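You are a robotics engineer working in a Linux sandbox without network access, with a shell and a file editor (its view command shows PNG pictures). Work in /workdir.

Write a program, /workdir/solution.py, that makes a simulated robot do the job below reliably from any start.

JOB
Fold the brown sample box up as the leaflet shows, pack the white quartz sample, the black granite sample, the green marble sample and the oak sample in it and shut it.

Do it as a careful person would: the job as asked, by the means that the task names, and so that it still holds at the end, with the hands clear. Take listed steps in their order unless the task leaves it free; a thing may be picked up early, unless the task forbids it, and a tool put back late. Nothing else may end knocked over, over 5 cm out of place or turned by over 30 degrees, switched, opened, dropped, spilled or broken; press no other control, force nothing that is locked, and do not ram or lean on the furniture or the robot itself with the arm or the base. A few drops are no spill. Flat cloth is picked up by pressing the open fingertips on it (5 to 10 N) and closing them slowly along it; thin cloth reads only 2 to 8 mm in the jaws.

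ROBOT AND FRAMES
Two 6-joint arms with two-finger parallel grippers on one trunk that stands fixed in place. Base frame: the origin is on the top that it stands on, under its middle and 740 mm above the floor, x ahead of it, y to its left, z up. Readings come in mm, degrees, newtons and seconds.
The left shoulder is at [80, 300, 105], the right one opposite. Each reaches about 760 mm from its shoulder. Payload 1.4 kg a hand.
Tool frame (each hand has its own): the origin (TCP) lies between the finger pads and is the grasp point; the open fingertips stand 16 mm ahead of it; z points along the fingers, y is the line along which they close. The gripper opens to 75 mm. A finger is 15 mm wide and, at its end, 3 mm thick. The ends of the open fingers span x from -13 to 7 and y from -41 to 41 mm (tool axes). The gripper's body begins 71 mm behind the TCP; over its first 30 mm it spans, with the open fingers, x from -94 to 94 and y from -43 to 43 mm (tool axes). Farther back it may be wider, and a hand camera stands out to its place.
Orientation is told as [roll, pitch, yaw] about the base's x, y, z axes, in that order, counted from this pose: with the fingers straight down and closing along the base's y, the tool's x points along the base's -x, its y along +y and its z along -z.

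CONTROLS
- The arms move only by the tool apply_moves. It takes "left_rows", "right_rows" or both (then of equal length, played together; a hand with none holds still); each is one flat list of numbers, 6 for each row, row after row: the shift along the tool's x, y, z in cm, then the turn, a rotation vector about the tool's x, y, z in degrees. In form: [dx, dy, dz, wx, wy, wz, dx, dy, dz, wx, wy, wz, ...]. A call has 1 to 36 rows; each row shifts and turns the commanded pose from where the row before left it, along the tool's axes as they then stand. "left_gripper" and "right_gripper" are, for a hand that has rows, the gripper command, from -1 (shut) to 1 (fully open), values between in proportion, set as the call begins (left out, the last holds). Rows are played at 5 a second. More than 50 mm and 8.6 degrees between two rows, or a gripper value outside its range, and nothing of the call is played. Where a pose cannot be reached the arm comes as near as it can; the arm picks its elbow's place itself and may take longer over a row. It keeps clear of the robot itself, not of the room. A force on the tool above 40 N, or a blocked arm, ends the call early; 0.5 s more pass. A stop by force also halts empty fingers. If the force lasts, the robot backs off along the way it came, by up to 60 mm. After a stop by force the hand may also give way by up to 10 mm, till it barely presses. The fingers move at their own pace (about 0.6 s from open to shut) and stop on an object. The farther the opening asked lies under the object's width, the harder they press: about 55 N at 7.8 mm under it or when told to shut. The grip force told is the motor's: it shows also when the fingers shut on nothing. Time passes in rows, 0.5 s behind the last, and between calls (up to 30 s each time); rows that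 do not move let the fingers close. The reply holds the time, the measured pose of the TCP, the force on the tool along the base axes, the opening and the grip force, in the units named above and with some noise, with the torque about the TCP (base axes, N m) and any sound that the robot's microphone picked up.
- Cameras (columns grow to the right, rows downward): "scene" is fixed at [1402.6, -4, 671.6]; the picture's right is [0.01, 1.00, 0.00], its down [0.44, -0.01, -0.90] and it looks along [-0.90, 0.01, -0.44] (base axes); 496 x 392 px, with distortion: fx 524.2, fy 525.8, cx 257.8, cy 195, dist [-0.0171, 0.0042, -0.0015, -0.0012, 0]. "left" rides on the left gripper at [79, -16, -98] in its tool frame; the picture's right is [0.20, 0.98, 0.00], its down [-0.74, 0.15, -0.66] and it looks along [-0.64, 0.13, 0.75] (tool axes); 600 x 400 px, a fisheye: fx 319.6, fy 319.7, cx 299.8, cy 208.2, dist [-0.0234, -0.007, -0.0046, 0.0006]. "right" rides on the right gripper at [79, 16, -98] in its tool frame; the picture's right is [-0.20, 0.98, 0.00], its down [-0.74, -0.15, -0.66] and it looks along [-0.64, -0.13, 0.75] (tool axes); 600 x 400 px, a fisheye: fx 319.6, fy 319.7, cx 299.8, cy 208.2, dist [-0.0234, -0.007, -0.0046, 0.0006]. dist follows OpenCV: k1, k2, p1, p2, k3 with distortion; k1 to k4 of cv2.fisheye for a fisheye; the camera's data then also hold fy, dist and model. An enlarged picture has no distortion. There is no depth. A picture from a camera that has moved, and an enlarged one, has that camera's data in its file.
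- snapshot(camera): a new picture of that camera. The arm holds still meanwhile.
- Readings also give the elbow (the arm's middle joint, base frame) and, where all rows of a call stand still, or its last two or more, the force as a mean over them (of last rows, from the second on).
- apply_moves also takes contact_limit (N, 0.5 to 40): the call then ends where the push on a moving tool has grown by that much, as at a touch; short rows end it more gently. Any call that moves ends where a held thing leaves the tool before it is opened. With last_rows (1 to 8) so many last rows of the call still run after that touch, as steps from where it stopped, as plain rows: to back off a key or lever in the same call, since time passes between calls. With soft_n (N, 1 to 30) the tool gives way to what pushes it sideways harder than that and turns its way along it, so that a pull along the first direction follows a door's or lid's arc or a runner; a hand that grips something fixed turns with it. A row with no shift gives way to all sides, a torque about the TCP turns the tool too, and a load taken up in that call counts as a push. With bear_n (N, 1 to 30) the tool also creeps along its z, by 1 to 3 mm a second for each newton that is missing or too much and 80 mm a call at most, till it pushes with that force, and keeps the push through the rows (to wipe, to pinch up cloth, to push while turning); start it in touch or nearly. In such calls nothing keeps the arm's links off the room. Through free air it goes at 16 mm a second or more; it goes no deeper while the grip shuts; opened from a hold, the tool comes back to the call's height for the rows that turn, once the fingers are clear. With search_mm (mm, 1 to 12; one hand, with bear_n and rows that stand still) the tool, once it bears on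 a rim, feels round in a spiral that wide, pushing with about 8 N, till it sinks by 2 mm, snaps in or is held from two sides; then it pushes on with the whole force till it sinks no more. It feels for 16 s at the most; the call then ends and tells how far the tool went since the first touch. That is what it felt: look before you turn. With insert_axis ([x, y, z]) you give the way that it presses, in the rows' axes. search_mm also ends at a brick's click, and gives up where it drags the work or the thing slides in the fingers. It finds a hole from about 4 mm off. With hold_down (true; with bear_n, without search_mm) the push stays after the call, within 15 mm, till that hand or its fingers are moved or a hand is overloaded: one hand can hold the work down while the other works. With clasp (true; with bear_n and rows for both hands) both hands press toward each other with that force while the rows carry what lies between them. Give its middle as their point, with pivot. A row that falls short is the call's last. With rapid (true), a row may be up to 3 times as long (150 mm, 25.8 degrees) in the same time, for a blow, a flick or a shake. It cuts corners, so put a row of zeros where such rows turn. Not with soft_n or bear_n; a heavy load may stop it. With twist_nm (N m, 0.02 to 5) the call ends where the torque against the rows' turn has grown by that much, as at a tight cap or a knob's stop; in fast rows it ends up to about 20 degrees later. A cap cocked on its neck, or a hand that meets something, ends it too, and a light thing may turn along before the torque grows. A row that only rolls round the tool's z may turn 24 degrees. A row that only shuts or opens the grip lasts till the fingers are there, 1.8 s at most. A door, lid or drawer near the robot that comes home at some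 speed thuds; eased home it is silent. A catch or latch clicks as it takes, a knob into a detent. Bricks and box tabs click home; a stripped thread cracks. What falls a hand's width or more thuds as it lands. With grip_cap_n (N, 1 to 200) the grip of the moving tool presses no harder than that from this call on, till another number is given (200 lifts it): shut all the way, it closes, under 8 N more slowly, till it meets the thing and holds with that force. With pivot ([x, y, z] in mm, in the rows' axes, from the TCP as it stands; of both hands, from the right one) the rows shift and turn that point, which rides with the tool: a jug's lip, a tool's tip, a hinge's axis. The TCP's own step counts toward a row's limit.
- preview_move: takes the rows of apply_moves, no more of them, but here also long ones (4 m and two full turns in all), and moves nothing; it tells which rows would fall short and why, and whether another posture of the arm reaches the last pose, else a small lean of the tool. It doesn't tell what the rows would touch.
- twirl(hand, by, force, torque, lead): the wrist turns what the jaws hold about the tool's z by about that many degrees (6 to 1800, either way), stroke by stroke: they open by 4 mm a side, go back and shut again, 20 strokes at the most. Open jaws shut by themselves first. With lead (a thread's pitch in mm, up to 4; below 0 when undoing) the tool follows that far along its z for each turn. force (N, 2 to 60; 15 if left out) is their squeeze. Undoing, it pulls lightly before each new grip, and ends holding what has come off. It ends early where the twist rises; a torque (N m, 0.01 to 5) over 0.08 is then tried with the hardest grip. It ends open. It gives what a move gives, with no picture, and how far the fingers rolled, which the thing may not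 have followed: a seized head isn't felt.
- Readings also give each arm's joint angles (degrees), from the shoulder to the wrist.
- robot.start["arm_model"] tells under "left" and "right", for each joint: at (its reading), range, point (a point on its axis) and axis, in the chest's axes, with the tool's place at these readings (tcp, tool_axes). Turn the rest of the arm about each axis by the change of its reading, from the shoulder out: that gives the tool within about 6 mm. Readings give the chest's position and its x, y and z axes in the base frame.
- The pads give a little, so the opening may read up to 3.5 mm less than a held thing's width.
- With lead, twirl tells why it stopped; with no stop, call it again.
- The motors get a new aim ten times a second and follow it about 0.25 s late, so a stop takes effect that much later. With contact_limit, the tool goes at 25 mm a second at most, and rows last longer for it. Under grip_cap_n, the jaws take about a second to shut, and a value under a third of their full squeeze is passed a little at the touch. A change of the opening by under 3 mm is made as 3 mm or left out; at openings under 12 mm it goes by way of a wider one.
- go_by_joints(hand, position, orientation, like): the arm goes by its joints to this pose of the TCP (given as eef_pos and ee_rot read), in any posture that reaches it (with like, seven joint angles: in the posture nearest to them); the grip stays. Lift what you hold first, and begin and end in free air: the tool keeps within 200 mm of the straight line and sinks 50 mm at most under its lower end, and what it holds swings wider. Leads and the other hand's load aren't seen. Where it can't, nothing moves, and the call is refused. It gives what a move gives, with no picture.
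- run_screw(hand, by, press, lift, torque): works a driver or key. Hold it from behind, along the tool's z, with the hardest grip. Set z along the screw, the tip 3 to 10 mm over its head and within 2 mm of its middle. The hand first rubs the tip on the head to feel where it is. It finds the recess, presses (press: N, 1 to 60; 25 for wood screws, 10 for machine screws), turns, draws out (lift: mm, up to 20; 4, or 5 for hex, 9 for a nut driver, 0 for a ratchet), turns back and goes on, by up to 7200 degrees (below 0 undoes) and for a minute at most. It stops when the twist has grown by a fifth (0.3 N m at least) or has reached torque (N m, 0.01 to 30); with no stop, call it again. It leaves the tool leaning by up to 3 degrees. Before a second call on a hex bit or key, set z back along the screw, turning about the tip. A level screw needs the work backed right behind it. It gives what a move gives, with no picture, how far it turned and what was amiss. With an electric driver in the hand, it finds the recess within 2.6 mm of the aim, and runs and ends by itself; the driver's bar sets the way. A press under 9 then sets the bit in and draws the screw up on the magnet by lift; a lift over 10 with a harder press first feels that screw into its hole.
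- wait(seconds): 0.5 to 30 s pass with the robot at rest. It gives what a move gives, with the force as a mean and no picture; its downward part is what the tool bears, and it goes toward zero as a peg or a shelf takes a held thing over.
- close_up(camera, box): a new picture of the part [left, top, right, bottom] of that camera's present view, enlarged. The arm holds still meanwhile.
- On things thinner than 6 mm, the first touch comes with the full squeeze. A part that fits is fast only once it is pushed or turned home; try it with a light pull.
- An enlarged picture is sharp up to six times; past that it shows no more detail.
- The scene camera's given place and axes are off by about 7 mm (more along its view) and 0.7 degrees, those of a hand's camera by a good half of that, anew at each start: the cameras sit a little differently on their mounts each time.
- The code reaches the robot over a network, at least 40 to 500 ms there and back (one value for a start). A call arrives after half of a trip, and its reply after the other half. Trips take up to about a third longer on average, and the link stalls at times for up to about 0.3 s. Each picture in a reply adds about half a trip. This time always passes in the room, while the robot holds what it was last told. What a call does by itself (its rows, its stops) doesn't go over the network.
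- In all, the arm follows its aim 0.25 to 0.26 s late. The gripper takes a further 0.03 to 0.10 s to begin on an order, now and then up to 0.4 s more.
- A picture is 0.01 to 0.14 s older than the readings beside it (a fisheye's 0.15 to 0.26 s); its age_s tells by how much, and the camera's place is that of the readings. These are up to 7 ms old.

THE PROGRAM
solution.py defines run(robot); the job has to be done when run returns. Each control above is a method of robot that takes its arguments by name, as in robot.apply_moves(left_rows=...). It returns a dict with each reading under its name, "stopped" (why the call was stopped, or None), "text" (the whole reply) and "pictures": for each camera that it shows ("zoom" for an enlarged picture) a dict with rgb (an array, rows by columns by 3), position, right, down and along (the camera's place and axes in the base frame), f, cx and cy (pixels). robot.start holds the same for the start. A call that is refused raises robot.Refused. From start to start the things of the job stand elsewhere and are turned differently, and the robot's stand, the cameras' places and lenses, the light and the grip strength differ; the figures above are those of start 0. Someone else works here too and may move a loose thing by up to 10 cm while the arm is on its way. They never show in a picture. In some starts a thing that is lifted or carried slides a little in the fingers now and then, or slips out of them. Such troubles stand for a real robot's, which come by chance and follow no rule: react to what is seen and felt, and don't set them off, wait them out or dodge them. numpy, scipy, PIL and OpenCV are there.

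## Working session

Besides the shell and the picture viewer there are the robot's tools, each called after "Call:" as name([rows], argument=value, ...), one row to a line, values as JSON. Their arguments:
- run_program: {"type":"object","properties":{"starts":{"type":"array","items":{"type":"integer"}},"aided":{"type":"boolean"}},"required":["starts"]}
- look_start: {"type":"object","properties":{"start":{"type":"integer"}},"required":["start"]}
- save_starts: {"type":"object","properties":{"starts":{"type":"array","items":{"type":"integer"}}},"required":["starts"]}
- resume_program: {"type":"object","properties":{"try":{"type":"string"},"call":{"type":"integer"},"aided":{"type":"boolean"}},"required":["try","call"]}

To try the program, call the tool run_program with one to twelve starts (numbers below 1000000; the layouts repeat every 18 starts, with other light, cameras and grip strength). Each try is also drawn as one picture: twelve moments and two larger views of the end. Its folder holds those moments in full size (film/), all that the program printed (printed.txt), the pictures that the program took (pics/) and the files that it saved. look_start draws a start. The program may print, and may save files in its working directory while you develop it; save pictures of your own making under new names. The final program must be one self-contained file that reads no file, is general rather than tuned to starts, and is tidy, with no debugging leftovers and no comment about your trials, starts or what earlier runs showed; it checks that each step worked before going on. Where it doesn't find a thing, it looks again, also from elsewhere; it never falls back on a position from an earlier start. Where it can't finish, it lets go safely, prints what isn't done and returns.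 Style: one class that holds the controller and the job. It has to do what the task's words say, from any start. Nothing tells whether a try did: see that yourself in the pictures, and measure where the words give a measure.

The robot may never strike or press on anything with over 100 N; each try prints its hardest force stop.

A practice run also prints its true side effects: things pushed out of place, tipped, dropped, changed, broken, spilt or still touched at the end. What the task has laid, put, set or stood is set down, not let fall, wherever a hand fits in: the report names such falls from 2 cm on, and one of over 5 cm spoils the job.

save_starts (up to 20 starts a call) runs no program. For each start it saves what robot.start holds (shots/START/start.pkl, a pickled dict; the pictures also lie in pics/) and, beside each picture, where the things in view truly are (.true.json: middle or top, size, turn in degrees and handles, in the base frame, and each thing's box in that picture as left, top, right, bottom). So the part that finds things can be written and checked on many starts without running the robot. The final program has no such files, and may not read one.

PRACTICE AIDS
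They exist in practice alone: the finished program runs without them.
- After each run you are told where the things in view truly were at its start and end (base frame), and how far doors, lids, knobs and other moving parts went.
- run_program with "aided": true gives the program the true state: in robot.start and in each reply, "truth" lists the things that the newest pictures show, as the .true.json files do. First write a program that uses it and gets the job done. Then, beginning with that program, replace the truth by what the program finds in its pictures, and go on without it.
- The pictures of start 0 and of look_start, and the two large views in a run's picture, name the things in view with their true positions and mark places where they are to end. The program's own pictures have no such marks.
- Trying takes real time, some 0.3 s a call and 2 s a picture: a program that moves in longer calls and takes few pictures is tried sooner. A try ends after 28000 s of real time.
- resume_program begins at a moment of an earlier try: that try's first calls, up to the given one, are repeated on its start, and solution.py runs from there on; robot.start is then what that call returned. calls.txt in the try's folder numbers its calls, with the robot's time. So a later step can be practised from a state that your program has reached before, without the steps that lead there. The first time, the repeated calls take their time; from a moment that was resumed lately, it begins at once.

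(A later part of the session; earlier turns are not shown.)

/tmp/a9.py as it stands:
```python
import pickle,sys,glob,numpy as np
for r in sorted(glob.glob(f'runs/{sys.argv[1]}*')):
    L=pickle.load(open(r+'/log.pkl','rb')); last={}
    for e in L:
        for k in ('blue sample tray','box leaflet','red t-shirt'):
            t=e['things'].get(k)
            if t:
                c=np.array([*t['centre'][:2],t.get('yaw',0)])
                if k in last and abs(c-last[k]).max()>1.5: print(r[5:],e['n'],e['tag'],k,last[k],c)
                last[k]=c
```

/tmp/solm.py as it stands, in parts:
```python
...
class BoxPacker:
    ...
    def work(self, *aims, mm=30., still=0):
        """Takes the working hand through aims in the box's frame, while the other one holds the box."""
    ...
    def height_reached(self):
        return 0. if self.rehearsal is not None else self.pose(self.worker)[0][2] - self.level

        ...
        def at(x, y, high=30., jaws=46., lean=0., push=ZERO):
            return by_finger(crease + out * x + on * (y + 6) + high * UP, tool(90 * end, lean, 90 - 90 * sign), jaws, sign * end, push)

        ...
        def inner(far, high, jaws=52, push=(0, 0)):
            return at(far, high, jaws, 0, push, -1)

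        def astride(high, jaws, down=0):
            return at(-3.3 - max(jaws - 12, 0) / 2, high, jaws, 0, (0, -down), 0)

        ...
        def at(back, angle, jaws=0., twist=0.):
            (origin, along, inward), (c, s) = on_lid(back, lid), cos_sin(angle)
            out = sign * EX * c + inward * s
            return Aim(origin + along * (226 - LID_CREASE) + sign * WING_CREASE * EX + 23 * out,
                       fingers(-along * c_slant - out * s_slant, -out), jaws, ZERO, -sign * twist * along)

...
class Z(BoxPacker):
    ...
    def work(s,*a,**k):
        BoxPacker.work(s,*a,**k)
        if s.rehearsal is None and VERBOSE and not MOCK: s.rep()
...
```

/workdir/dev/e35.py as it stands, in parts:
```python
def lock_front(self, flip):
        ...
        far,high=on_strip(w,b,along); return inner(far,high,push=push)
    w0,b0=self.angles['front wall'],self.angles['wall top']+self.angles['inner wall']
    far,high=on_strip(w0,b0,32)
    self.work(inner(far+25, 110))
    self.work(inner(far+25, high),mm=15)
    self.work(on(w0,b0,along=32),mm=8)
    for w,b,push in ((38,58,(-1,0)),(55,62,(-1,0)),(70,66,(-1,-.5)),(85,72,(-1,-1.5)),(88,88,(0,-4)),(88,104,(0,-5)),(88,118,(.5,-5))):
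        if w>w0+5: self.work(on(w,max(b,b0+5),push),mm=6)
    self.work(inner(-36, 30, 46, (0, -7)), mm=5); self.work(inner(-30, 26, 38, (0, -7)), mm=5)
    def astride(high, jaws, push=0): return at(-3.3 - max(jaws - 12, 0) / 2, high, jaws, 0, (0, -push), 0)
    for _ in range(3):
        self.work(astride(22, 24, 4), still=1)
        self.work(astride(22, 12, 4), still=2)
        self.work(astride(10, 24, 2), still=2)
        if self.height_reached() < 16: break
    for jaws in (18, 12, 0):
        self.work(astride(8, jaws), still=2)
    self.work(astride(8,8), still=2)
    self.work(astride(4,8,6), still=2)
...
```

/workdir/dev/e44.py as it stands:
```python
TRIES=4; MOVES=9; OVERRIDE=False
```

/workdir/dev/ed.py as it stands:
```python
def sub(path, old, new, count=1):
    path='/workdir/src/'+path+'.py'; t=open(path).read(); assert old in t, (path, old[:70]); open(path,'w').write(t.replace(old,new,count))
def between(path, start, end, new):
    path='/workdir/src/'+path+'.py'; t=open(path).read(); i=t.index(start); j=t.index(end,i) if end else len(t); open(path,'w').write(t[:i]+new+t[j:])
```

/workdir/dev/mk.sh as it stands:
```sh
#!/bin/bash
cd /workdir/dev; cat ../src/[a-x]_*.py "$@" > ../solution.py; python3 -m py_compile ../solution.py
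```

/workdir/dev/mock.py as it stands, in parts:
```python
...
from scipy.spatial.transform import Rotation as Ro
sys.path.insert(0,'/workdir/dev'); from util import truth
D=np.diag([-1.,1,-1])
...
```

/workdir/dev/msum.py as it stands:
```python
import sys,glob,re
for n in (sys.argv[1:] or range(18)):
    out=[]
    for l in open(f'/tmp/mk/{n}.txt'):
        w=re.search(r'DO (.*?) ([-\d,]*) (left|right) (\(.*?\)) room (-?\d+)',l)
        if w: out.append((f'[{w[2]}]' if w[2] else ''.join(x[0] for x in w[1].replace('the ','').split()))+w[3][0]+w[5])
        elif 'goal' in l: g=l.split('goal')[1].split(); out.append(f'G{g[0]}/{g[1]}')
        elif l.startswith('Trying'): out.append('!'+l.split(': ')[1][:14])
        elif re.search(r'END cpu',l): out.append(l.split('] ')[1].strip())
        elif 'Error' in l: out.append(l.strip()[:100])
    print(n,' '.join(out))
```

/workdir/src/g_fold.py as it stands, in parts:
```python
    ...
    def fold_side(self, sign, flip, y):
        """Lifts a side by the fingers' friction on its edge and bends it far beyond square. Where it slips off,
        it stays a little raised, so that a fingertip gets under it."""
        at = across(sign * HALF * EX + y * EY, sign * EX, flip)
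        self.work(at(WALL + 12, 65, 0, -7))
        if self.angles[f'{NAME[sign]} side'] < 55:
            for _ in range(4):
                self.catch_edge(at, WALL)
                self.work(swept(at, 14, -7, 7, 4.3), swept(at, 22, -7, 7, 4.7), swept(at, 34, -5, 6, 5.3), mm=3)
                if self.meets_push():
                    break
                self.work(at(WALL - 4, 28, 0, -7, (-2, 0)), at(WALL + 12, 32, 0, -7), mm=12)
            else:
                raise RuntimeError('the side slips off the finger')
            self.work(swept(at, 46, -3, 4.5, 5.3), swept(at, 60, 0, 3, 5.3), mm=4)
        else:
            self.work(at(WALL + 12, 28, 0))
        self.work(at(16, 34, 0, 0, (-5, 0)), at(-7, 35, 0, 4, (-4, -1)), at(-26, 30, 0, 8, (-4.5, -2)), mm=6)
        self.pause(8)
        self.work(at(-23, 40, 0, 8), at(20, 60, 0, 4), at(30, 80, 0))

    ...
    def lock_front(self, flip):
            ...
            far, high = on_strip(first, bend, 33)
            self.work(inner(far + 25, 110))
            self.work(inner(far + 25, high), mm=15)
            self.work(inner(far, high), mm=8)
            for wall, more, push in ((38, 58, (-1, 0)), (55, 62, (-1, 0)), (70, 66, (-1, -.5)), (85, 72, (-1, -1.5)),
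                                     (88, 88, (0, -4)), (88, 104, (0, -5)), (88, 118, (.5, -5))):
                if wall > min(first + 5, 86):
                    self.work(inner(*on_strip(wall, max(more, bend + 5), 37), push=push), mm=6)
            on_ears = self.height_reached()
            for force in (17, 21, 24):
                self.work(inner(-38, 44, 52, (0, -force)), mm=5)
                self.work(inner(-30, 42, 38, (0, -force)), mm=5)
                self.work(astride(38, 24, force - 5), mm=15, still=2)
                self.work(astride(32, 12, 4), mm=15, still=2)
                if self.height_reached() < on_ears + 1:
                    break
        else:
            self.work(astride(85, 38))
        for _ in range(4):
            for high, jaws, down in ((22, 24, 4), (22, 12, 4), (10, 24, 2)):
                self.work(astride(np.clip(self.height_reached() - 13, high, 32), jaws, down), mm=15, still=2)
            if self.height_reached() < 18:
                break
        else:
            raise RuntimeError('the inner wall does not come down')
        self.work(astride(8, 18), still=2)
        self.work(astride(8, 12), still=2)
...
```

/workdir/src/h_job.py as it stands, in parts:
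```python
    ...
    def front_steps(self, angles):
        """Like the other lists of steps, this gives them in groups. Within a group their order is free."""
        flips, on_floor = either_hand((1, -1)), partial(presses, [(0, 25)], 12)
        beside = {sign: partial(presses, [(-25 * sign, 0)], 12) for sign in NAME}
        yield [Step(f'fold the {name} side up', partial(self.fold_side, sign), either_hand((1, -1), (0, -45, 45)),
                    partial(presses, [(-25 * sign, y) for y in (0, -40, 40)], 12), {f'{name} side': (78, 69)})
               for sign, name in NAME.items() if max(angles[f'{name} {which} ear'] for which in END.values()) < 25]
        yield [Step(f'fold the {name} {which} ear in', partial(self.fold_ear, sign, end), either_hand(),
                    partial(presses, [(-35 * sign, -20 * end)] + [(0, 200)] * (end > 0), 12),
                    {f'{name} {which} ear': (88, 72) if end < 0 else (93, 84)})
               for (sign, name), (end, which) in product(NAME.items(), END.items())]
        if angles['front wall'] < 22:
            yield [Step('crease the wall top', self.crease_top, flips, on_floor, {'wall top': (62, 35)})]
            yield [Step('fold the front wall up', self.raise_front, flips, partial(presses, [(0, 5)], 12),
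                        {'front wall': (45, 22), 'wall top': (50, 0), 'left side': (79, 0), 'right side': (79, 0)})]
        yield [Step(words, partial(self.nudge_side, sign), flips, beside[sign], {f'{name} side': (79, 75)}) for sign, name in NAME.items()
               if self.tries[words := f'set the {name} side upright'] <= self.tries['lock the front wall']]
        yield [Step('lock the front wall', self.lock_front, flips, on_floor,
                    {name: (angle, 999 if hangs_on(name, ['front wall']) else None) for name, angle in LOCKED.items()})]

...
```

```bash
cd /workdir && for r in 104_start1 104_start6; do awk '/DO fold the (left|right) (front|back) ear/{p=1} /inspect/{p=0} p' runs/$r/log.txt | grep -v "track\|measure" | cut -c1-120 | head -32; done; python3 dev/msum.py 13 5 0 3 4 7 10 14 2>&1 | cut -c1-400
```

```text
[73 190s] DO fold the left front ear in  right () room 35 hold 35,20,2 z-31,-31,-90 up-31,-31
[80 207s]    -131,-120,73 e-2,-1,2 F1,0,-1 op46 H-0,0,-13 | | box -4,8,-0
[81 213s]    -88,-53,29 e-5,2,-1 F-0,1,0 op46 H0,-1,-13 | LS=68 LFE=149 | box -4,8,-0
[82 215s]    -69,-46,31 e-3,-5,1 F1,1,-1 op24 H-1,-0,-13 | LS=84 LFE=153 | box -4,8,-0
[83 217s]    -74,-44,30 e1,-5,0 F0,1,-0 op12 H-1,-0,-13 | LFE=168 | box -4,8,-0
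[84 221s]    -58,-32,78 e-2,-1,-2 F0,0,1 op46 H-1,-0,-13 | LS=78 LFE=92 | box -4,8,-0
[100 282s] DO fold the left back ear in  right () room 21 hold 0,200,2 z-31,-31,-90 up-0,-44
[107 300s]    -129,118,72 e1,-1,1 F0,0,-1 op46 H-0,-0,-12 | | box -7,-3,0
[108 306s]    -86,51,31 e-3,-4,1 F-1,-1,-1 op46 H0,1,-12 | LS=68 LBE=146 | box -7,-3,0
[109 308s]    -66,46,31 e0,5,1 F1,-1,-1 op24 H-0,0,-12 | LS=87 LBE=151 | box -7,-3,0
[110 310s]    -73,44,31 e2,5,1 F0,-1,-1 op7 H-0,0,-12 | LS=89 LBE=172 | box -7,-3,0
[111 314s]    -56,30,79 e-1,-1,-1 F0,0,1 op46 H-0,0,-12 | LS=78 LBE=93 | box -7,-3,0
[115 321s] DO fold the right back ear in  right () room 16 hold 0,200,2 z31,-31,-90 up0,-44
[122 341s]    131,117,72 e1,-2,1 F-0,0,-1 op46 H-0,-1,-12 | | box -7,-3,0
[123 347s]    87,54,29 e3,-1,-1 F0,-1,1 op46 H-1,0,-12 | RS=67 RBE=142 | box -7,-3,0
[124 349s]    74,48,31 e7,6,1 F-1,-1,-0 op24 H-0,-0,-12 | RS=82 RBE=153 | box -7,-3,0
[125 351s]    76,45,31 e1,6,1 F0,-1,-1 op7 H-0,-0,-12 | RS=91 RBE=172 | box -6,-3,0
[126 355s]    55,30,78 e-0,-1,-2 F-0,0,1 op46 H-0,-0,-12 | RS=80 RBE=93 | box -6,-3,0
[142 389s] DO fold the right front ear in  right () room 26 hold -35,20,2 z-0,-44,-90 up-31,31
[149 409s]    130,-121,69 e0,-2,-2 F0,0,0 op46 H0,-1,-13 | | box -8,0,0
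[150 416s]    88,-54,29 e5,1,-1 F0,1,1 op46 H-0,-1,-13 | RS=68 RFE=143 | box -8,0,0
[151 417s]    73,-47,30 e7,-6,0 F-1,2,-0 op24 H-0,-0,-13 | RS=84 RFE=153 | box -8,0,0
[152 419s]    77,-45,29 e1,-6,-1 F-0,1,-0 op11 H-0,-0,-13 | RS=87 RFE=169 | box -8,0,0
[153 423s]    56,-32,77 e1,-1,-3 F-0,-0,2 op46 H-0,-0,-13 | RS=81 RFE=92 | box -8,0,0
[73 183s] DO fold the right front ear in  left () room 22 hold -35,20,2 z44,-0,-90 up0,44
[80 199s]    132,-119,71 e2,0,0 F-0,-0,-0 op46 H1,-0,-13 | | box 2,-7,0
[81 205s]    86,-51,25 e3,4,-5 F1,1,2 op46 H1,-1,-13 | RFE=154 | box 2,-7,0
[82 208s]    68,-44,28 e2,-2,-2 F-0,1,1 op24 H1,-0,-13 | RS=81 | box 2,-7,0
[83 210s]    73,-42,27 e-2,-3,-3 F0,1,1 op12 H1,-0,-13 | RS=83 RFE=170 | box 2,-7,0
[84 213s]    56,-30,76 e0,1,-4 F0,-0,2 op46 H1,-0,-13 | RS=80 RFE=94 | box 2,-7,0
[100 269s] DO fold the left front ear in  right () room 23 hold 35,20,2 z-31,-31,-90 up-31,-31
[107 286s]    -130,-122,71 e0,-3,-0 F-0,0,0 op46 H-1,-0,-13 | | box 3,-6,1
[108 292s]    -88,-52,29 e-5,3,-1 F-1,1,1 op46 H-1,-1,-14 | LS=67 LFE=146 | box 3,-6,1
[109 294s]    -69,-47,31 e-3,-5,1 F1,1,-1 op24 H-1,-0,-13 | LS=84 LFE=151 | box 3,-6,1
[110 296s]    -74,-44,30 e1,-5,0 F0,1,-0 op11 H-1,-0,-13 | LFE=169 | box 3,-6,1
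[111 300s]    -58,-32,78 e-2,-0,-2 F0,0,1 op46 H-1,-0,-13 | LS=80 LFE=91 | box 3,-6,1
[115 306s] DO fold the left back ear in  right () room 15 hold 35,-20,2 z-31,31,-90 up-31,-31
[122 328s]    -130,119,71 e0,-0,0 F0,-0,-0 op46 H-1,0,-13 | | box 4,-7,1
[123 334s]    -89,54,30 e-5,-1,0 F-0,-1,-1 op46 H-0,1,-13 | LS=65 LBE=143 | box 4,-7,1
[124 336s]    -71,45,29 e-4,4,-1 F0,-1,-0 op24 H-1,0,-13 | LS=85 LBE=154 | box 4,-7,1
[125 338s]    -75,45,29 e1,5,-1 F-0,-1,0 op8 H-1,0,-13 | LS=90 LBE=172 | box 4,-7,1
[126 342s]    -56,32,79 e-0,1,-1 F-0,-0,0 op46 H-1,0,-13 | LS=80 LBE=93 | box 4,-7,1
[142 376s] DO fold the right back ear in  left () room 17 hold -35,-20,2 z31,31,-90 up-31,31
[149 398s]    131,119,70 e1,0,-1 F-0,-0,0 op46 H0,-0,-13 | | box -0,-9,1
[150 405s]    89,54,29 e5,-1,-1 F1,-1,0 op46 H-0,1,-13 | RS=64 RBE=147 | box -0,-9,1
[151 406s]    72,47,31 e5,6,1 F-1,-1,-1 op24 H0,-0,-13 | RS=81 RBE=154 | box -0,-9,1
[152 408s]    73,44,29 e-2,5,-1 F0,-1,0 op7 H0,-0,-13 | RS=89 RBE=172 | box -0,-9,1
[153 412s]    56,31,76 e1,-0,-4 F0,0,1 op46 H0,-0,-13 | RS=80 RBE=93 | box -0,-9,1
[300 811s] DO fold the left front ear in  right () room 22 hold 35,20,2 z-31,31,-90 up-31,31
[307 827s]    -115,-125,67 e-1,0,-4 F-0,0,1 op46 H-1,1,-15 | | box -5,-4,0
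[308 833s]    -86,-72,26 e-2,-17,-4 F-1,3,2 op46 H1,-0,-13 | | box -9,4,-6
[309 834s]    -80,-70,28 e-13,-29,-2 F3,4,1 op23 H0,-0,-12 | | box -10,6,-7
[310 836s]    -77,-69,29 e-2,-30,-1 F1,4,1 op12 H0,-0,-12 | | box -10,7,-7
[311 840s]    -58,-32,76 e-2,-1,-4 F0,0,2 op46 H-0,-0,-12 | | box -10,7,-8
[398 1066s] DO fold the right front ear in  left () room 15 hold -35,20,2 z31,-31,-90 up-44,0
[405 1081s]    124,-123,70 e0,-1,-1 F-0,0,0 op46 H2,-2,-16 | | box 4,-6,1
13 frsul14 G220,-60,60/12 [160,-20,30]l12 [220,-60,60]l11 flsur25 flfeir17 G300,-100,50/11 G200,-80,20/12 G300,-180,90/12 [200,-80,20]r35 frfeir16 G300,-100,50/11 G300,-180,90/10 [300,-100,50]r35 flbeir17 G300,-180,90/18 [300,-180,90]r19 frbeil16 cwtr26 ffwur22 lfwr17 G480,-300,40/13 [480,-300,40]r20 fbwur23 blwl38 G260,-120,30/13 [260,-120,30]r19 brwl21 bfl25 G400,-140,90/22 G400,-180,90/21 [400,
5 flsul32 frsur22 G300,0,-80/12 G220,40,-120/13 G300,-40,-120/12 G300,0,-70/14 [300,0,-70]l40 flfeil28 frbeir24 G220,40,-120/12 G300,0,-100/12 [300,0,-100]l40 frfeir14 G240,40,-120/16 [240,40,-120]l40 flbeil10 cwtl10 ffwul11 lfwl27 fbwur14 G460,80,150/25 G460,80,150/25 [460,80,150]r40 blwr40 brwr40 bfr20 srwr39 slwr24 pwqsr20 pbgsr40 pgmsl23 G400,-120,40/15 [400,-120,40]l37 posr40 flul28 slr19 END
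0 frsul21 G240,0,40/14 [240,0,40]l40 flsur25 flfeir34 G260,20,80/10 G220,0,50/12 G160,-80,-10/12 [220,0,50]l40 frfeil18 G140,-100,-50/12 G140,-100,-50/12 [140,-100,-50]l40 frbeir30 flbeil13 G200,-40,0/16 [200,-40,0]l40 cwtr22 ffwur17 lfwr27 G360,-40,40/25 [360,-40,40]r31 fbwur11 brwl40 blwl11 bfl22 srwl33 slwr10 pwqsl40 pbgsl40 pgmsl40 posl40 G260,-80,0/14 [260,-80,0]l40 flul37 slr34 END cpu 108
3 flsur32 G260,80,170/13 [260,80,170]r17 frsul24 flfeil14 G240,-140,-180/12 G240,0,150/12 G340,160,140/12 [340,160,140]l31 frbeil19 G320,260,140/12 G240,0,150/11 [320,260,140]l11 flbeil14 G240,0,150/16 [240,0,150]l23 frfeil15 cwtl29 ffwul16 lfwl29 G280,80,-180/14 [280,80,-180]l40 fbwur17 blwr40 G320,160,160/26 [320,160,160]r35 brwr17 bfr29 slwr29 srwr14 pwqsr40 pbgsr40 pgmsl31 posl31 flur12 G260,8
4 flsur32 frsul29 G360,-140,40/14 G360,-140,40/14 G200,-120,10/12 G300,-240,30/13 [360,-140,40]l40 flbeir27 flfeir23 G220,-200,20/18 G220,-200,20/18 [220,-200,20]l40 frfeir18 frbeir16 cwtr27 ffwur21 G300,120,-180/23 [300,120,-180]r28 lfwl27 fbwur13 blwr40 brwr12 bfr22 srwr33 slwr23 pwqsl40 pbgsl40 pgmsl40 posl40 flur40 sll32 END cpu 119
7 flsur14 G240,-80,140/7 [240,-80,140]r-4 frsul24 flfeir20 frfeil20 G360,-20,70/11 G320,-60,100/12 [320,-60,100]r40 frbeil17 G360,-20,70/11 [360,-20,70]r40 flbeir20 G280,-80,110/15 [280,-80,110]r40 cwtr28 ffwur20 lfwr17 G180,80,-160/11 [180,80,-160]r34 fbwur18 G220,-160,-10/26 G220,-160,-10/26 [200,-20,-100]l32 [220,-160,-10]r31 brwl40 blwl20 bfl22 slwl37 srwl15 pwqsl40 pbgsl40 pgmsl38 posl22 flul
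10 flsur32 G360,-220,30/15 [360,-220,30]r38 frsur15 flfeir34 flbeir25 G220,-220,10/18 G220,-220,10/18 [220,-220,10]r40 frbeir23 frfeir15 cwtr16 ffwur20 G220,100,-170/13 [220,100,-170]r33 lfwl21 fbwur17 blwr38 G260,140,-180/28 [260,140,-180]r33 brwr22 bfr26 slwr30 srwr26 pwqsl31 pbgsl38 pgmsr36 posl38 flur17 G260,20,-150/12 [260,20,-150]l31 sll19 END cpu 108
14 frsur16 G360,-80,60/16 [360,-80,60]r36 flsur34 flfeir37 flbeir32 G220,-220,10/18 G220,-220,10/18 [220,-220,10]r36 frbeir23 frfeir15 cwtr16 ffwur20 G380,-160,30/21 [380,-160,30]r33 lfwr23 fbwur13 brwl40 blwl25 bfl17 slwl34 srwl9 pwqsl40 pbgsl27 G340,-120,30/19 [340,-120,30]r40 pgmsl34 posl25 flul28 slr37 END cpu 96
```

```bash
cd /workdir && cat > /tmp/f2.py <<'E'
import sys; sys.path.insert(0,'/workdir/dev')
from ed import *
between('g_fold','''            on_ears = self.height_reached()''','''        else:
            self.work(astride(85, 38))''','''            self.work(inner(-36, 30, 46, (0, -7)), mm=5)
            self.work(inner(-30, 26, 38, (0, -8)), mm=5)
''')
sub('g_fold','''at(-26, 30, 0, 8, (-4.5, -2)), mm=6)''','''at(-22, 31, 0, 8, (-4.5, -2)), at(-29.5, 25.5, 0, 8, (-4, -2.7)), mm=6)''')
sub('h_job',"""{f'{name} side': (78, 69)}""","""{f'{name} side': (83, 69)}""")
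sub('h_job',"""'left side': (79, 0), 'right side': (79, 0)""","""'left side': (83, 0), 'right side': (83, 0)""")
sub('h_job',"""{f'{name} side': (79, 75)}""","""{f'{name} side': (83, 75)}""")
E
python3 /tmp/f2.py; python3 dev/msum.py 13 5 3 7 16 17 1 2 2>&1 | rev | cut -c1-230 | rev; ps aux | grep mock.py | grep -v grep | awk '{print $NF}' | tr '\n' ' '; grep -n "DO move" -B3 /tmp/mk/7.txt | head -12
```

```text
2>&1 2>&1 9 9 2>&1 11 11 3-[16 29s] DO fold the left side up  right (1, -45) room 14 hold 25,-40,2 z-62,0,-79 up-44,-44
4-[35 78s] STEP fold the right side up 1 cpu 8
5-[35 78s] goal 240,-80,140 7 2s
6:[35 78s] DO move the box 240,-80,140 right (180, -1, 0) room -4 
--
12-[98 245s] STEP fold the left back ear in 2 cpu 23
13-[98 245s] goal 360,-20,70 11 3s
14-[98 245s] goal 320,-60,100 12 3s
15:[98 245s] DO move the box 320,-60,100 right (0, 1, 12) room 40 
16-[110 269s] DO fold the right back ear in  left () room 17 hold -35,-20,2 z31,31,-90 up-31,31
17-[126 319s] STEP fold the left back ear in 1 cpu 38
18-[126 319s] goal 360,-20,70 11 1sbash: rev: command not found
bash: rev: command not found
```

```bash
cd /workdir && python3 dev/msum.py 13 5 3 7 16 17 1 2 6 8 2>&1 | python3 -c "
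import sys
for l in sys.stdin: l=l.strip(); print(l[:3], 'moves',l.count('['), '...', l[-200:])"; grep -l "Trying\|Not done\|Traceback" /tmp/mk/*.txt; grep -h "Trying\|Not done" /tmp/mk/*.txt | sort | uniq -c
```

```text
13  moves 9 ... 38 G260,-120,30/13 [260,-120,30]r19 brwl21 bfl25 G400,-140,90/22 G400,-180,90/21 [400,-140,90]r40 srwl38 slwr12 pwqsr40 pbgsr24 pgmsr40 posr40 G260,-140,30/14 [260,-140,30]r40 flul17 slr16 END cpu 150
5 f moves 5 ... 0 cwtl10 ffwul11 lfwl27 fbwur14 G460,80,150/25 G460,80,150/25 [460,80,150]r40 blwr40 brwr40 bfr20 srwr39 slwr24 pwqsr20 pbgsr40 pgmsl23 G400,-120,40/15 [400,-120,40]l37 posr40 flul28 slr19 END cpu 124
3 f moves 7 ... fwl29 G280,80,-180/14 [280,80,-180]l40 fbwur17 blwr40 G320,160,160/26 [320,160,160]r35 brwr17 bfr29 slwr29 srwr14 pwqsr40 pbgsr40 pgmsl31 posl31 flur12 G260,80,140/12 [260,80,140]l31 sll14 END cpu 158
7 f moves 8 ... wur18 G220,-160,-10/26 G220,-160,-10/26 [200,-20,-100]l32 [220,-160,-10]r31 brwl40 blwl20 bfl22 slwl37 srwl15 pwqsl40 pbgsl40 pgmsl38 posl22 flul16 G240,-140,-10/13 [240,-140,-10]r27 slr18 END cpu 115
16  moves 8 ... 0,-100,10/12 G300,-100,10/12 [300,-100,10]r40 blwl20 brwl40 G240,-160,10/14 [240,-160,10]r40 bfl14 slwl20 G220,-180,20/20 [220,-180,20]l40 srwl9 pwqsl40 pbgsl40 pgmsr38 posr40 flul15 slr11 END cpu 158
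17  moves 4 ... eir18 frfeir16 cwtr34 ffwur20 lfwr16 G500,-80,130/22 [500,-80,130]r29 fbwul16 blwr29 brwr25 bfr29 srwl40 slwr34 pwqsr40 G340,-80,170/20 [340,-80,170]r40 pbgsl40 pgmsl39 posl39 flur19 sll22 END cpu 115
1 f moves 5 ... 0,-80,20]l40 cwtr39 ffwur18 lfwr28 G380,-160,30/14 [380,-160,30]r40 fbwur13 brwl40 G240,100,-180/26 [240,100,-180]r25 blwr40 bfr22 slwr31 srwr17 pwqsl40 pbgsl40 pgmsl40 posl40 flur28 sll15 END cpu 134
2 f moves 4 ... 160,50/15 [380,-160,50]r29 ffwur16 lfwr16 fbwur17 brwl40 G200,-160,0/26 [200,-160,0]r29 blwl24 bfl33 srwl16 G200,-120,0/24 [200,-120,0]l40 slwl19 pwqsl40 pbgsl40 pgmsl40 posl40 flul13 slr19 END cpu 99
6 f moves 7 ... wr27 G380,-20,120/12 [380,-20,120]l40 fbwul18 blwr32 G320,-100,50/17 [320,-100,50]l29 brwl40 bfl33 slwr25 srwl9 pwqsl40 pbgsl40 pgmsl40 posl40 G280,-140,30/14 [280,-140,30]l40 flul18 slr22 END cpu 113
8 f moves 5 ... 0,-140,50/14 [340,-140,50]r21 lfwr26 fbwur14 brwl34 G200,120,-170/25 [200,120,-170]r29 blwr39 bfr19 slwr30 srwr16 pwqsr40 pbgsl40 pgmsr40 posl38 flur17 G200,0,-170/12 [200,0,-170]l38 sll20 END cpu 107
```

```bash
cd /workdir && sleep 100; python3 dev/msum.py 9 11 2>&1 | cut -c1-500; pkill -f "xargs -P2"; pkill -f mock.py; dev/mk.sh z.py e44.py
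```

```text
9 flsur14 frsur19 flbeir13 G280,-140,130/13 G280,-140,130/13 G320,-280,40/14 [320,-280,40]r40 frbeir20 flfeir15 G280,-120,10/18 [280,-120,10]r26 frfeir14 cwtr38 ffwur20 lfwr28 G380,-160,30/21 [380,-160,30]r40 fbwur13 brwl25 blwl23 G240,-160,0/28 [240,-160,0]r33 bfl25 slwl32 srwl17 pwqsl40 pbgsl40 pgmsl40 posl20 flul29 slr15 END cpu 113
11 frsul23 G280,-40,70/18 [280,-40,70]l11 flsur31 frfeil19 flbeir17 flfeir14 G200,-160,10/11 [200,-160,10]l11 frbeir19 G200,-40,20/16 [200,-40,20]l40 cwtr40 ffwur17 lfwr22 G480,0,120/21 [480,0,120]l21 fbwul20 blwr40 brwr19 bfr16 slwr33 srwl32 G300,-140,30/21 [300,-140,30]r11 pwqsl40 pbgsl40 pgmsl36 posr40 flul18 slr21 END cpu 96
```

Call:
run_program(starts=[85,77,75,84], aided=true)

```text
start 85: the program ran to its end; ended at 1314 s after 563 calls; force stops 0; side effects: none; picture: runs/106_start85/film.png
truly, at the start (base frame, mm): brown sample box middle [174.0, -13.0, 2.0], turned -3.0 degrees; white quartz sample middle [231.0, -370.0, 14.0], turned 7.0 degrees; brown sample box inside top [174.0, -12.0, 3.0], turned -3.0 degrees; black granite sample middle [327.0, -448.0, 14.0], turned 7.0 degrees; green marble sample middle [309.0, -354.0, 14.0], turned 15.0 degrees; oak sample middle [249.0, -464.0, 14.0], turned 8.0 degrees; box leaflet middle [427.0, 208.0, 133.0], turned -96.0 degrees; brown sample box right lid wing middle [274.0, 182.0, 2.0], turned to 0.0 degrees (shut 90.0, open 0.0); brown sample box lid flap middle [187.0, 274.0, 2.0], turned to 0.0 degrees (shut 90.0, open 0.0); brown sample box lid middle [183.0, 183.0, 2.0], turned to 0.0 degrees (shut 90.0, open 0.0); brown sample box right back ear middle [279.0, 82.0, 2.0], turned to 0.0 degrees (shut 90.0, open 0.0);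 blue sample tray middle [279.0, -409.0, 6.0], turned 11.0 degrees; brown sample box left lid wing middle [93.0, 190.0, 2.0], turned to 0.0 degrees (shut 90.0, open 0.0); brown sample box back wall middle [179.0, 87.0, 2.0], turned to -0.0 degrees (shut 90.0, open 0.0); brown sample box right side middle [275.0, -18.0, 2.0], turned to -0.0 degrees (shut 90.0, open 0.0); yellow t-shirt middle [660.0, 251.0, 34.0], its own corners (two of the hem, then the upper outer ends) [[682.0, 281.0, 1.0], [671.0, 223.0, 1.0], [692.0, 157.0, 1.0], [616.0, 301.0, 1.0]], the middle of its top edge [656.0, 216.0, 60.0], 17% lying open
truly, at the end (base frame, mm): brown sample box middle [177.0, 89.0, 2.0], turned -165.0 degrees; blue sample tray middle [279.0, -409.0, 6.0], turned 11.0 degrees; box leaflet middle [429.0, 211.0, 133.0], turned -96.0 degrees; brown sample box wall top middle [158.0, 160.0, 50.0], turned to 84.7 degrees (shut 90.0, open 0.0); brown sample box front wall middle [157.0, 164.0, 26.0], turned to 89.4 degrees (shut 90.0, open 0.0); brown sample box inner wall middle [159.0, 157.0, 26.0], turned to 94.4 degrees (shut 90.0, open 0.0); brown sample box lid flap middle [160.0, 153.0, 28.0], turned to 86.6 degrees (shut 90.0, open 0.0); brown sample box left side middle [251.0, 110.0, 26.0], turned to 89.3 degrees (shut 90.0, open 0.0); brown sample box left lid wing middle [246.0, 104.0, 30.0], turned to 96.4 degrees (shut 90.0, open 0.0); brown sample box lid middle [179.0, 83.0, 48.0], turned to 93.2 degrees (shut 90.0, open 0.0); brown sample box right lid wing middle [110.0, 67.0, 30.0], turned to 96.0 degrees (shut 90.0, open 0.0); brown sample box right side middle [103.0, 69.0, 26.0], turned to 89.3 degrees (shut 90.0, open 0.0); brown sample box back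 wall middle [197.0, 15.0, 26.0], turned to 87.7 degrees (shut 90.0, open 0.0)
truly, parts that move: brown sample box right lid wing turns from 90 (shut) to 0 (open) degrees: 0 at the start, -1.8 to 172 on the way, 96 at the end; brown sample box lid flap turns from 90 (shut) to 0 (open) degrees: 0 at the start, -12.4 to 111.8 on the way, 86.6 at the end; brown sample box lid turns from 90 (shut) to 0 (open) degrees: 0 at the start, -0.5 to 93.2 on the way, 93.2 at the end; brown sample box right back ear turns from 90 (shut) to 0 (open) degrees: 0 at the start, -5.7 to 172.1 on the way, 89.5 at the end; brown sample box left lid wing turns from 90 (shut) to 0 (open) degrees: 0 at the start, -0.3 to 172 on the way, 96.4 at the end; brown sample box back wall turns from 90 (shut) to 0 (open) degrees: -0 at the start, -1 to 90.5 on the way, 87.7 at the end; brown sample box right side turns from 90 (shut) to 0 (open) degrees: -0 at the start, -0 to 137.3 on the way, 89.3 at the end; brown sample box inner wall turns from 90 (shut) to 0 (open) degrees: 0 at the start, -7.5 to 109.9 on the way, 94.4 at the end
END [('fold the left side up', 2)] after shut the lid

start 77: the program ran to its end; ended at 1272 s after 506 calls; force stops 0; side effects: none; picture: runs/106_start77/film.png
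truly, at the start (base frame, mm): brown sample box middle [244.0, 43.0, 2.0], turned -115.0 degrees; white quartz sample middle [189.0, -234.0, 14.0], turned 24.0 degrees; black granite sample middle [305.0, -282.0, 14.0], turned 24.0 degrees; green marble sample middle [260.0, -197.0, 14.0], turned 32.0 degrees; oak sample middle [234.0, -319.0, 14.0], turned 25.0 degrees; box leaflet middle [354.0, 428.0, 133.0], turned -85.0 degrees; blue sample tray middle [247.0, -258.0, 6.0], turned 28.0 degrees; brown sample box right lid wing middle [386.0, -124.0, 2.0], turned to 0.0 degrees (shut 90.0, open 0.0); brown sample box right back ear middle [292.0, -91.0, 2.0], turned to 0.0 degrees (shut 90.0, open 0.0); brown sample box lid flap middle [504.0, -79.0, 2.0], turned to 0.0 degrees (shut 90.0, open 0.0); brown sample box lid middle [422.0, -41.0, 2.0], turned to 0.0 degrees (shut 90.0, open 0.0); red t-shirt middle [670.0, -331.0, 34.0], its own corners (two of the hem, then the upper outer ends) [[648.0, -361.0, 1.0], [659.0, -303.0, 1.0], [638.0, -237.0, 1.0], [714.0, -381.0, 1.0]], the middle of its top edge [674.0, -296.0, 60.0], 17% lying open; brown sample box left front ear middle [194.0, 177.0, 2.0], turned to -0.0 degrees (shut 90.0, open 0.0); brown sample box back wall middle [335.0, 0.0, 2.0], turned to -0.0 degrees (shut 90.0, open 0.0); brown sample box right side middle [201.0, -48.0, 2.0], turned to -0.0 degrees (shut 90.0, open 0.0); brown sample box left side middle [287.0, 134.0, 2.0], turned to -0.0 degrees (shut 90.0, open 0.0)
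truly, at the end (base frame, mm): brown sample box middle [402.0, -35.0, 2.0], turned 50.0 degrees; brown sample box inside top [400.0, -33.0, 3.0], turned 50.0 degrees; green marble sample middle [403.0, -73.0, 13.0], turned 52.0 degrees; box leaflet middle [354.0, 428.0, 133.0], turned -85.0 degrees; blue sample tray middle [247.0, -258.0, 6.0], turned 28.0 degrees; brown sample box left side middle [352.0, -93.0, 26.0], turned to 89.1 degrees (shut 90.0, open 0.0); brown sample box left lid wing middle [354.0, -86.0, 32.0], turned to 95.6 degrees (shut 90.0, open 0.0); brown sample box left front ear middle [427.0, -118.0, 26.0], turned to 89.6 degrees (shut 90.0, open 0.0); brown sample box wall top middle [458.0, -82.0, 50.0], turned to 87.6 degrees (shut 90.0, open 0.0); brown sample box lid flap middle [452.0, -76.0, 32.0], turned to 87.7 degrees (shut 90.0, open 0.0); brown sample box front wall middle [461.0, -84.0, 26.0], turned to 89.4 degrees (shut 90.0, open 0.0); brown sample box inner wall middle [455.0, -79.0, 26.0], turned to 91.6 degrees (shut 90.0, open 0.0); brown sample box right back ear middle [377.0, 51.0, 26.0], turned to 89.4 degrees (shut 90.0, open 0.0); brown sample box left back ear middle [313.0, -25.0, 26.0], turned to 89.4 degrees (shut 90.0, open 0.0); brown sample box lid middle [396.0, -30.0, 51.0], turned to 91.8 degrees (shut 90.0, open 0.0); brown sample box back wall middle [342.0, 15.0, 26.0], turned to 87.3 degrees (shut 90.0, open 0.0)
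truly, parts that move: brown sample box right lid wing turns from 90 (shut) to 0 (open) degrees: 0 at the start, 0 to 172 on the way, 96.8 at the end; brown sample box right back ear turns from 90 (shut) to 0 (open) degrees: 0 at the start, -5.8 to 172.1 on the way, 89.4 at the end; brown sample box lid flap turns from 90 (shut) to 0 (open) degrees: 0 at the start, -14.2 to 110.3 on the way, 87.7 at the end; brown sample box lid turns from 90 (shut) to 0 (open) degrees: 0 at the start, -0.8 to 91.8 on the way, 91.8 at the end; brown sample box left front ear turns from 90 (shut) to 0 (open) degrees: -0 at the start, -2.3 to 169.4 on the way, 89.6 at the end; brown sample box back wall turns from 90 (shut) to 0 (open) degrees: -0 at the start, -1.1 to 87.3 on the way, 87.3 at the end; brown sample box right side turns from 90 (shut) to 0 (open) degrees: -0 at the start, -0 to 137.4 on the way, 89.5 at the end; brown sample box left side turns from 90 (shut) to 0 (open) degrees: -0 at the start, -0 to 135.5 on the way, 89.1 at the end
END [] after shut the lid

start 75: the program ran to its end; ended at 1314 s after 530 calls; force stops 0; side effects: none; picture: runs/106_start75/film.png
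truly, at the start (base frame, mm): brown sample box middle [250.0, -185.0, 2.0], turned 131.0 degrees; white quartz sample middle [430.0, 1.0, 14.0], turned 41.0 degrees; brown sample box inside top [248.0, -186.0, 3.0], turned 131.0 degrees; black granite sample middle [555.0, -11.0, 14.0], turned 41.0 degrees; green marble sample middle [487.0, 57.0, 14.0], turned 49.0 degrees; oak sample middle [498.0, -67.0, 14.0], turned 42.0 degrees; brown sample box left side middle [316.0, -260.0, 2.0], turned to -0.0 degrees (shut 90.0, open 0.0); brown sample box left front ear middle [393.0, -193.0, 2.0], turned to -0.0 degrees (shut 90.0, open 0.0); brown sample box left back ear middle [241.0, -326.0, 2.0], turned to 0.0 degrees (shut 90.0, open 0.0); brown sample box front wall middle [325.0, -118.0, 2.0], turned to -0.0 degrees (shut 90.0, open 0.0); brown sample box wall top middle [346.0, -100.0, 2.0], turned to -0.0 degrees (shut 90.0, open 0.0); brown sample box inner wall middle [366.0, -82.0, 2.0], turned to 0.0 degrees (shut 90.0, open 0.0); brown sample box back wall middle [174.0, -251.0, 2.0], turned to -0.0 degrees (shut 90.0, open 0.0); red t-shirt middle [184.0, 425.0, 34.0], its own corners (two of the hem, then the upper outer ends) [[221.0, 431.0, 1.0], [173.0, 397.0, 1.0], [140.0, 336.0, 1.0], [189.0, 491.0, 1.0]], the middle of its top edge [157.0, 403.0, 60.0], 17% lying open; brown sample box left lid wing middle [159.0, -384.0, 2.0], turned to 0.0 degrees (shut 90.0, open 0.0); brown sample box right front ear middle [260.0, -41.0, 2.0], turned to -0.0 degrees (shut 90.0, open 0.0)
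truly, at the end (base frame, mm): brown sample box middle [278.0, 64.0, 2.0], turned 162.0 degrees; red t-shirt middle [184.0, 425.0, 34.0], its own corners (two of the hem, then the upper outer ends) [[221.0, 431.0, 1.0], [173.0, 397.0, 1.0], [140.0, 336.0, 1.0], [189.0, 491.0, 1.0]], the middle of its top edge [157.0, 403.0, 60.0], 17% lying open; brown sample box wall top middle [301.0, 134.0, 50.0], turned to 84.7 degrees (shut 90.0, open 0.0); brown sample box front wall middle [303.0, 137.0, 26.0], turned to 89.4 degrees (shut 90.0, open 0.0); brown sample box inner wall middle [300.0, 131.0, 26.0], turned to 94.4 degrees (shut 90.0, open 0.0); brown sample box lid flap middle [299.0, 126.0, 30.0], turned to 87.2 degrees (shut 90.0, open 0.0); brown sample box right side middle [206.0, 89.0, 26.0], turned to 89.8 degrees (shut 90.0, open 0.0); brown sample box right lid wing middle [211.0, 83.0, 32.0], turned to 97.2 degrees (shut 90.0, open 0.0); brown sample box lid middle [276.0, 58.0, 50.0], turned to 92.4 degrees (shut 90.0, open 0.0); brown sample box left lid wing middle [343.0, 39.0, 32.0], turned to 97.1 degrees (shut 90.0, open 0.0); brown sample box left side middle [351.0, 40.0, 26.0], turned to 89.2 degrees (shut 90.0, open 0.0); brown sample box back wall middle [254.0, -9.0, 26.0], turned to 87.4 degrees (shut 90.0, open 0.0)
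truly, parts that move: brown sample box left side turns from 90 (shut) to 0 (open) degrees: -0 at the start, -0 to 136.7 on the way, 89.2 at the end; brown sample box left front ear turns from 90 (shut) to 0 (open) degrees: -0 at the start, -4.6 to 168.4 on the way, 89.6 at the end; brown sample box left back ear turns from 90 (shut) to 0 (open) degrees: 0 at the start, -4.6 to 172 on the way, 89.5 at the end; brown sample box front wall turns from 90 (shut) to 0 (open) degrees: -0 at the start, -0 to 90.2 on the way, 89.4 at the end; brown sample box wall top turns from 90 (shut) to 0 (open) degrees: -0 at the start, -0 to 118.6 on the way, 84.7 at the end; brown sample box inner wall turns from 90 (shut) to 0 (open) degrees: 0 at the start, -7.9 to 104.5 on the way, 94.4 at the end; brown sample box back wall turns from 90 (shut) to 0 (open) degrees: -0 at the start, -0.9 to 87.4 on the way, 87.4 at the end; brown sample box left lid wing turns from 90 (shut) to 0 (open) degrees: 0 at the start, 0 to 172 on the way, 97.1 at the end
END [] after shut the lid

start 84: the program ran to its end; ended at 1168 s after 529 calls; force stops 0; side effects: none; picture: runs/106_start84/film.png
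truly, at the start (base frame, mm): brown sample box middle [172.0, -105.0, 2.0], turned 48.0 degrees; white quartz sample middle [232.0, 129.0, 14.0], turned 118.0 degrees; brown sample box inside top [171.0, -104.0, 3.0], turned 48.0 degrees; black granite sample middle [270.0, 248.0, 14.0], turned 118.0 degrees; green marble sample middle [189.0, 196.0, 14.0], turned 126.0 degrees; oak sample middle [313.0, 180.0, 14.0], turned 119.0 degrees; brown sample box inner wall middle [287.0, -210.0, 2.0], turned to -0.0 degrees (shut 90.0, open 0.0); brown sample box wall top middle [267.0, -192.0, 2.0], turned to -0.0 degrees (shut 90.0, open 0.0); blue sample tray middle [251.0, 188.0, 6.0], turned 122.0 degrees; brown sample box front wall middle [246.0, -173.0, 2.0], turned to -0.0 degrees (shut 90.0, open 0.0); brown sample box right front ear middle [315.0, -100.0, 2.0], turned to -0.0 degrees (shut 90.0, open 0.0); brown sample box left front ear middle [180.0, -249.0, 2.0], turned to -0.0 degrees (shut 90.0, open 0.0); brown sample box right side middle [239.0, -31.0, 2.0], turned to -0.0 degrees (shut 90.0, open 0.0); brown sample box left side middle [104.0, -180.0, 2.0], turned to -0.0 degrees (shut 90.0, open 0.0); brown sample box right back ear middle [165.0, 36.0, 2.0], turned to 0.0 degrees (shut 90.0, open 0.0); brown sample box right lid wing middle [85.0, 95.0, 2.0], turned to 0.0 degrees (shut 90.0, open 0.0)
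truly, at the end (base frame, mm): brown sample box middle [437.0, 83.0, 2.0], turned 142.0 degrees; blue sample tray middle [252.0, 191.0, 6.0], turned 123.0 degrees; red t-shirt middle [43.0, 567.0, 34.0], its own corners (two of the hem, then the upper outer ends) [[80.0, 572.0, 1.0], [31.0, 538.0, 1.0], [-1.0, 477.0, 1.0], [48.0, 633.0, 1.0]], the middle of its top edge [15.0, 545.0, 60.0], 17% lying open; brown sample box right side middle [376.0, 130.0, 26.0], turned to 89.4 degrees (shut 90.0, open 0.0); brown sample box right lid wing middle [379.0, 123.0, 30.0], turned to 96.3 degrees (shut 90.0, open 0.0); brown sample box wall top middle [482.0, 141.0, 50.0], turned to 84.7 degrees (shut 90.0, open 0.0); brown sample box front wall middle [484.0, 144.0, 26.0], turned to 89.4 degrees (shut 90.0, open 0.0); brown sample box inner wall middle [480.0, 138.0, 26.0], turned to 94.4 degrees (shut 90.0, open 0.0); brown sample box lid flap middle [477.0, 135.0, 28.0], turned to 86.2 degrees (shut 90.0, open 0.0); brown sample box lid middle [432.0, 78.0, 48.0], turned to 93.5 degrees (shut 90.0, open 0.0); brown sample box left front ear middle [519.0, 112.0, 26.0], turned to 89.6 degrees (shut 90.0, open 0.0)
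truly, parts that move: brown sample box inner wall turns from 90 (shut) to 0 (open) degrees: -0 at the start, -7.7 to 100.9 on the way, 94.4 at the end; brown sample box wall top turns from 90 (shut) to 0 (open) degrees: -0 at the start, -0 to 119.4 on the way, 84.7 at the end; brown sample box front wall turns from 90 (shut) to 0 (open) degrees: -0 at the start, -0 to 90.5 on the way, 89.4 at the end; brown sample box right front ear turns from 90 (shut) to 0 (open) degrees: -0 at the start, -4.8 to 167.8 on the way, 89.6 at the end; brown sample box left front ear turns from 90 (shut) to 0 (open) degrees: -0 at the start, -9.8 to 170 on the way, 89.6 at the end; brown sample box right side turns from 90 (shut) to 0 (open) degrees: -0 at the start, -0 to 136.9 on the way, 89.4 at the end; brown sample box left side turns from 90 (shut) to 0 (open) degrees: -0 at the start, -0 to 139.2 on the way, 89.4 at the end; brown sample box right back ear turns from 90 (shut) to 0 (open) degrees: 0 at the start, -4.8 to 172 on the way, 89.6 at the end
END [] after shut the lid
```

```bash
cd /workdir; sed -i 's/cut -c1-260//' /dev/null; python3 dev/sum.py 106 | fold -w 2000; python3 /tmp/a9.py 106
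```

```text
106_start75 | 29:L side up r32 LS81 | 52:mv 260,80,170r17 | 64:R side up l26 RS81 | 87:L front ear in l14 LFE91 | 103:mv 340,160,140l31 | 115:R back ear in l18 RBE93 | 131:mv 320,280,140l11 | 143:L back ear in l22 LBE93 | 159:mv 260,40,150l16 | 171:R front ear in l17 RFE91 | 187:crease wall top l20 WT70 | 210:front wall up l23 FW46 WT40/46 LS81 RS81 | 234:lock front wall l24 <heard: click, click> | 286:mv 220,100,-170l38 | 298:back wall up r19 BW37 | 312:bend L wing r38 BW37 LLW66/73 | 331:mv 300,120,170l38 | 343:bend R wing r17 BW36 RLW73 | 362:bend flap r14 BW15 flap67 | 381:set L wing r29 BW4 LLW99 | 398:set R wing r27 <['right hand out of reach, approached as far > 
   !! Trying to set the right wing: a move fell short.
   <['right hand out of reach, approached as far > BW6 RLW97 | 419:pack white quartz l29 | 439:pack black granite r40 | 454:pack green marble r40 | 469:pack oak r40 | 484:lid up r21 BW43 lid23 | 500:mv 280,60,160l38 | 512:shut lid l7 BW89 lid90 <END cpu 242 1314s> 

106_start77 | 29:L side up l30 LS79 | 52:R side up r22 RS80 | 75:mv 300,0,-70l40 | 87:L front ear in l31 LFE93 | 104:R back ear in r23 RBE90 | 120:mv 300,0,-100l40 | 132:R front ear in r14 RFE93 | 149:mv 400,-100,30r9 | 162:L back ear in r26 LBE92 | 178:crease wall top r20 WT72 | 201:front wall up r11 FW48 WT31 LS80 RS80 | 225:mv 360,-40,-140r16 | 237:lock front wall l15 <stop 3 (left hand): left> <heard: click, click> | 279:back wall up r14 BW37 | 293:mv 400,100,160r20 | 305:bend L wing r40 BW37 LLW61/73 | 324:bend R wing r40 BW36 LLW62/73 RLW76 | 343:bend flap r17 BW17 flap65 | 362:set R wing r40 BW12 RLW98 | 379:mv 400,-40,50l12 | 392:set L wing r38 BW12 LLW96 | 409:pack white quartz l40 | 424:pack black granite r36 | 443:pack green marble l40 | 458:pack oak r40 | 473:lid up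 l14 BW43 lid23 | 489:shut lid r11 BW89 lid89 <END cpu 232 1272s> 

106_start84 | 29:R side up l21 RS80 | 53:mv 200,-60,60r37 | 65:L side up r29 LS81 | 89:R front ear in l20 RFE93 | 105:L front ear in r19 LFE94 | 122:mv 240,-40,90r40 | 134:R back ear in l9 RBE92 | 150:mv 260,-20,80l40 | 162:mv 140,-80,-140r40 | 174:L back ear in r12 LBE91 | 190:mv 200,-140,-160l40 | 202:crease wall top l16 WT72 | 225:front wall up l22 FW42 WT45 LS82 RS80 | 249:lock front wall l25 <stop 2 (left hand): left> <heard: click, click> | 290:mv 440,80,140r32 | 302:back wall up l10 BW36 | 316:mv 420,60,140l40 | 328:bend L wing r40 BW35 LLW72 | 347:bend R wing r40 BW35 RLW71 | 367:mv 440,80,140l40 | 379:bend flap r18 BW13 flap63 | 398:set L wing r27 BW8 LLW97 | 415:set R wing l40 BW8 RLW98 | 432:pack white quartz r37 | 447:pack black granite l29 | 464:pack green marble l36 | 479:pack oak l40 | 496:lid up r33 BW43 lid25 | 512:shut lid l21 BW90 lid90/94 <END cpu 208 1168s> 

106_start85 | 29:R side up l8 RS79 | 52:mv 240,-100,40l13 | 64:L side up r14 LS28 | 87:L side up r11 LS81 | 106:mv 340,-140,100r40 | 118:R back ear in l26 RBE93 | 134:L front ear in r29 LFE91 | 150:mv 320,-80,60r40 | 162:L back ear in r17 LBE93 | 178:mv 220,-100,20r14 | 190:R front ear in r19 RFE90 | 206:crease wall top r16 WT67 | 229:front wall up r21 FW42/46 WT50/45 LS81 RS81 | 253:lock front wall r30 <stop 4 (right hand): left> <heard: click, click> | 308:mv 480,-300,40r10 | 320:back wall up r21 BW38 | 334:bend L wing l29 BW38 LLW72 | 353:mv 200,120,-180r26 | 366:bend R wing r13 BW37 RLW78/72 | 385:mv 180,100,170r20 | 397:mv 180,80,-170r20 | 409:bend flap r9 BW16 flap65 | 428:set R wing r18 BW13 RLW98 | 445:set L wing r9 BW12 LLW91/97 | 462:pack white quartz r33 | 478:pack black granite r40 | 493:pack green marble r40 | 510:pack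 oak r40 | 529:lid up r10 BW42 lid12 flap65/53 | 545:shut lid l10 BW86 lid95 <END cpu 239 1314s> 

106_start84 301 after move the box blue sample tray [251. 188. 122.] [252. 191. 123.]
106_start85 427 after bend the flap box leaflet [427. 208. -96.] [429. 211. -96.]sed: couldn't edit /dev/null: not a regular file
```

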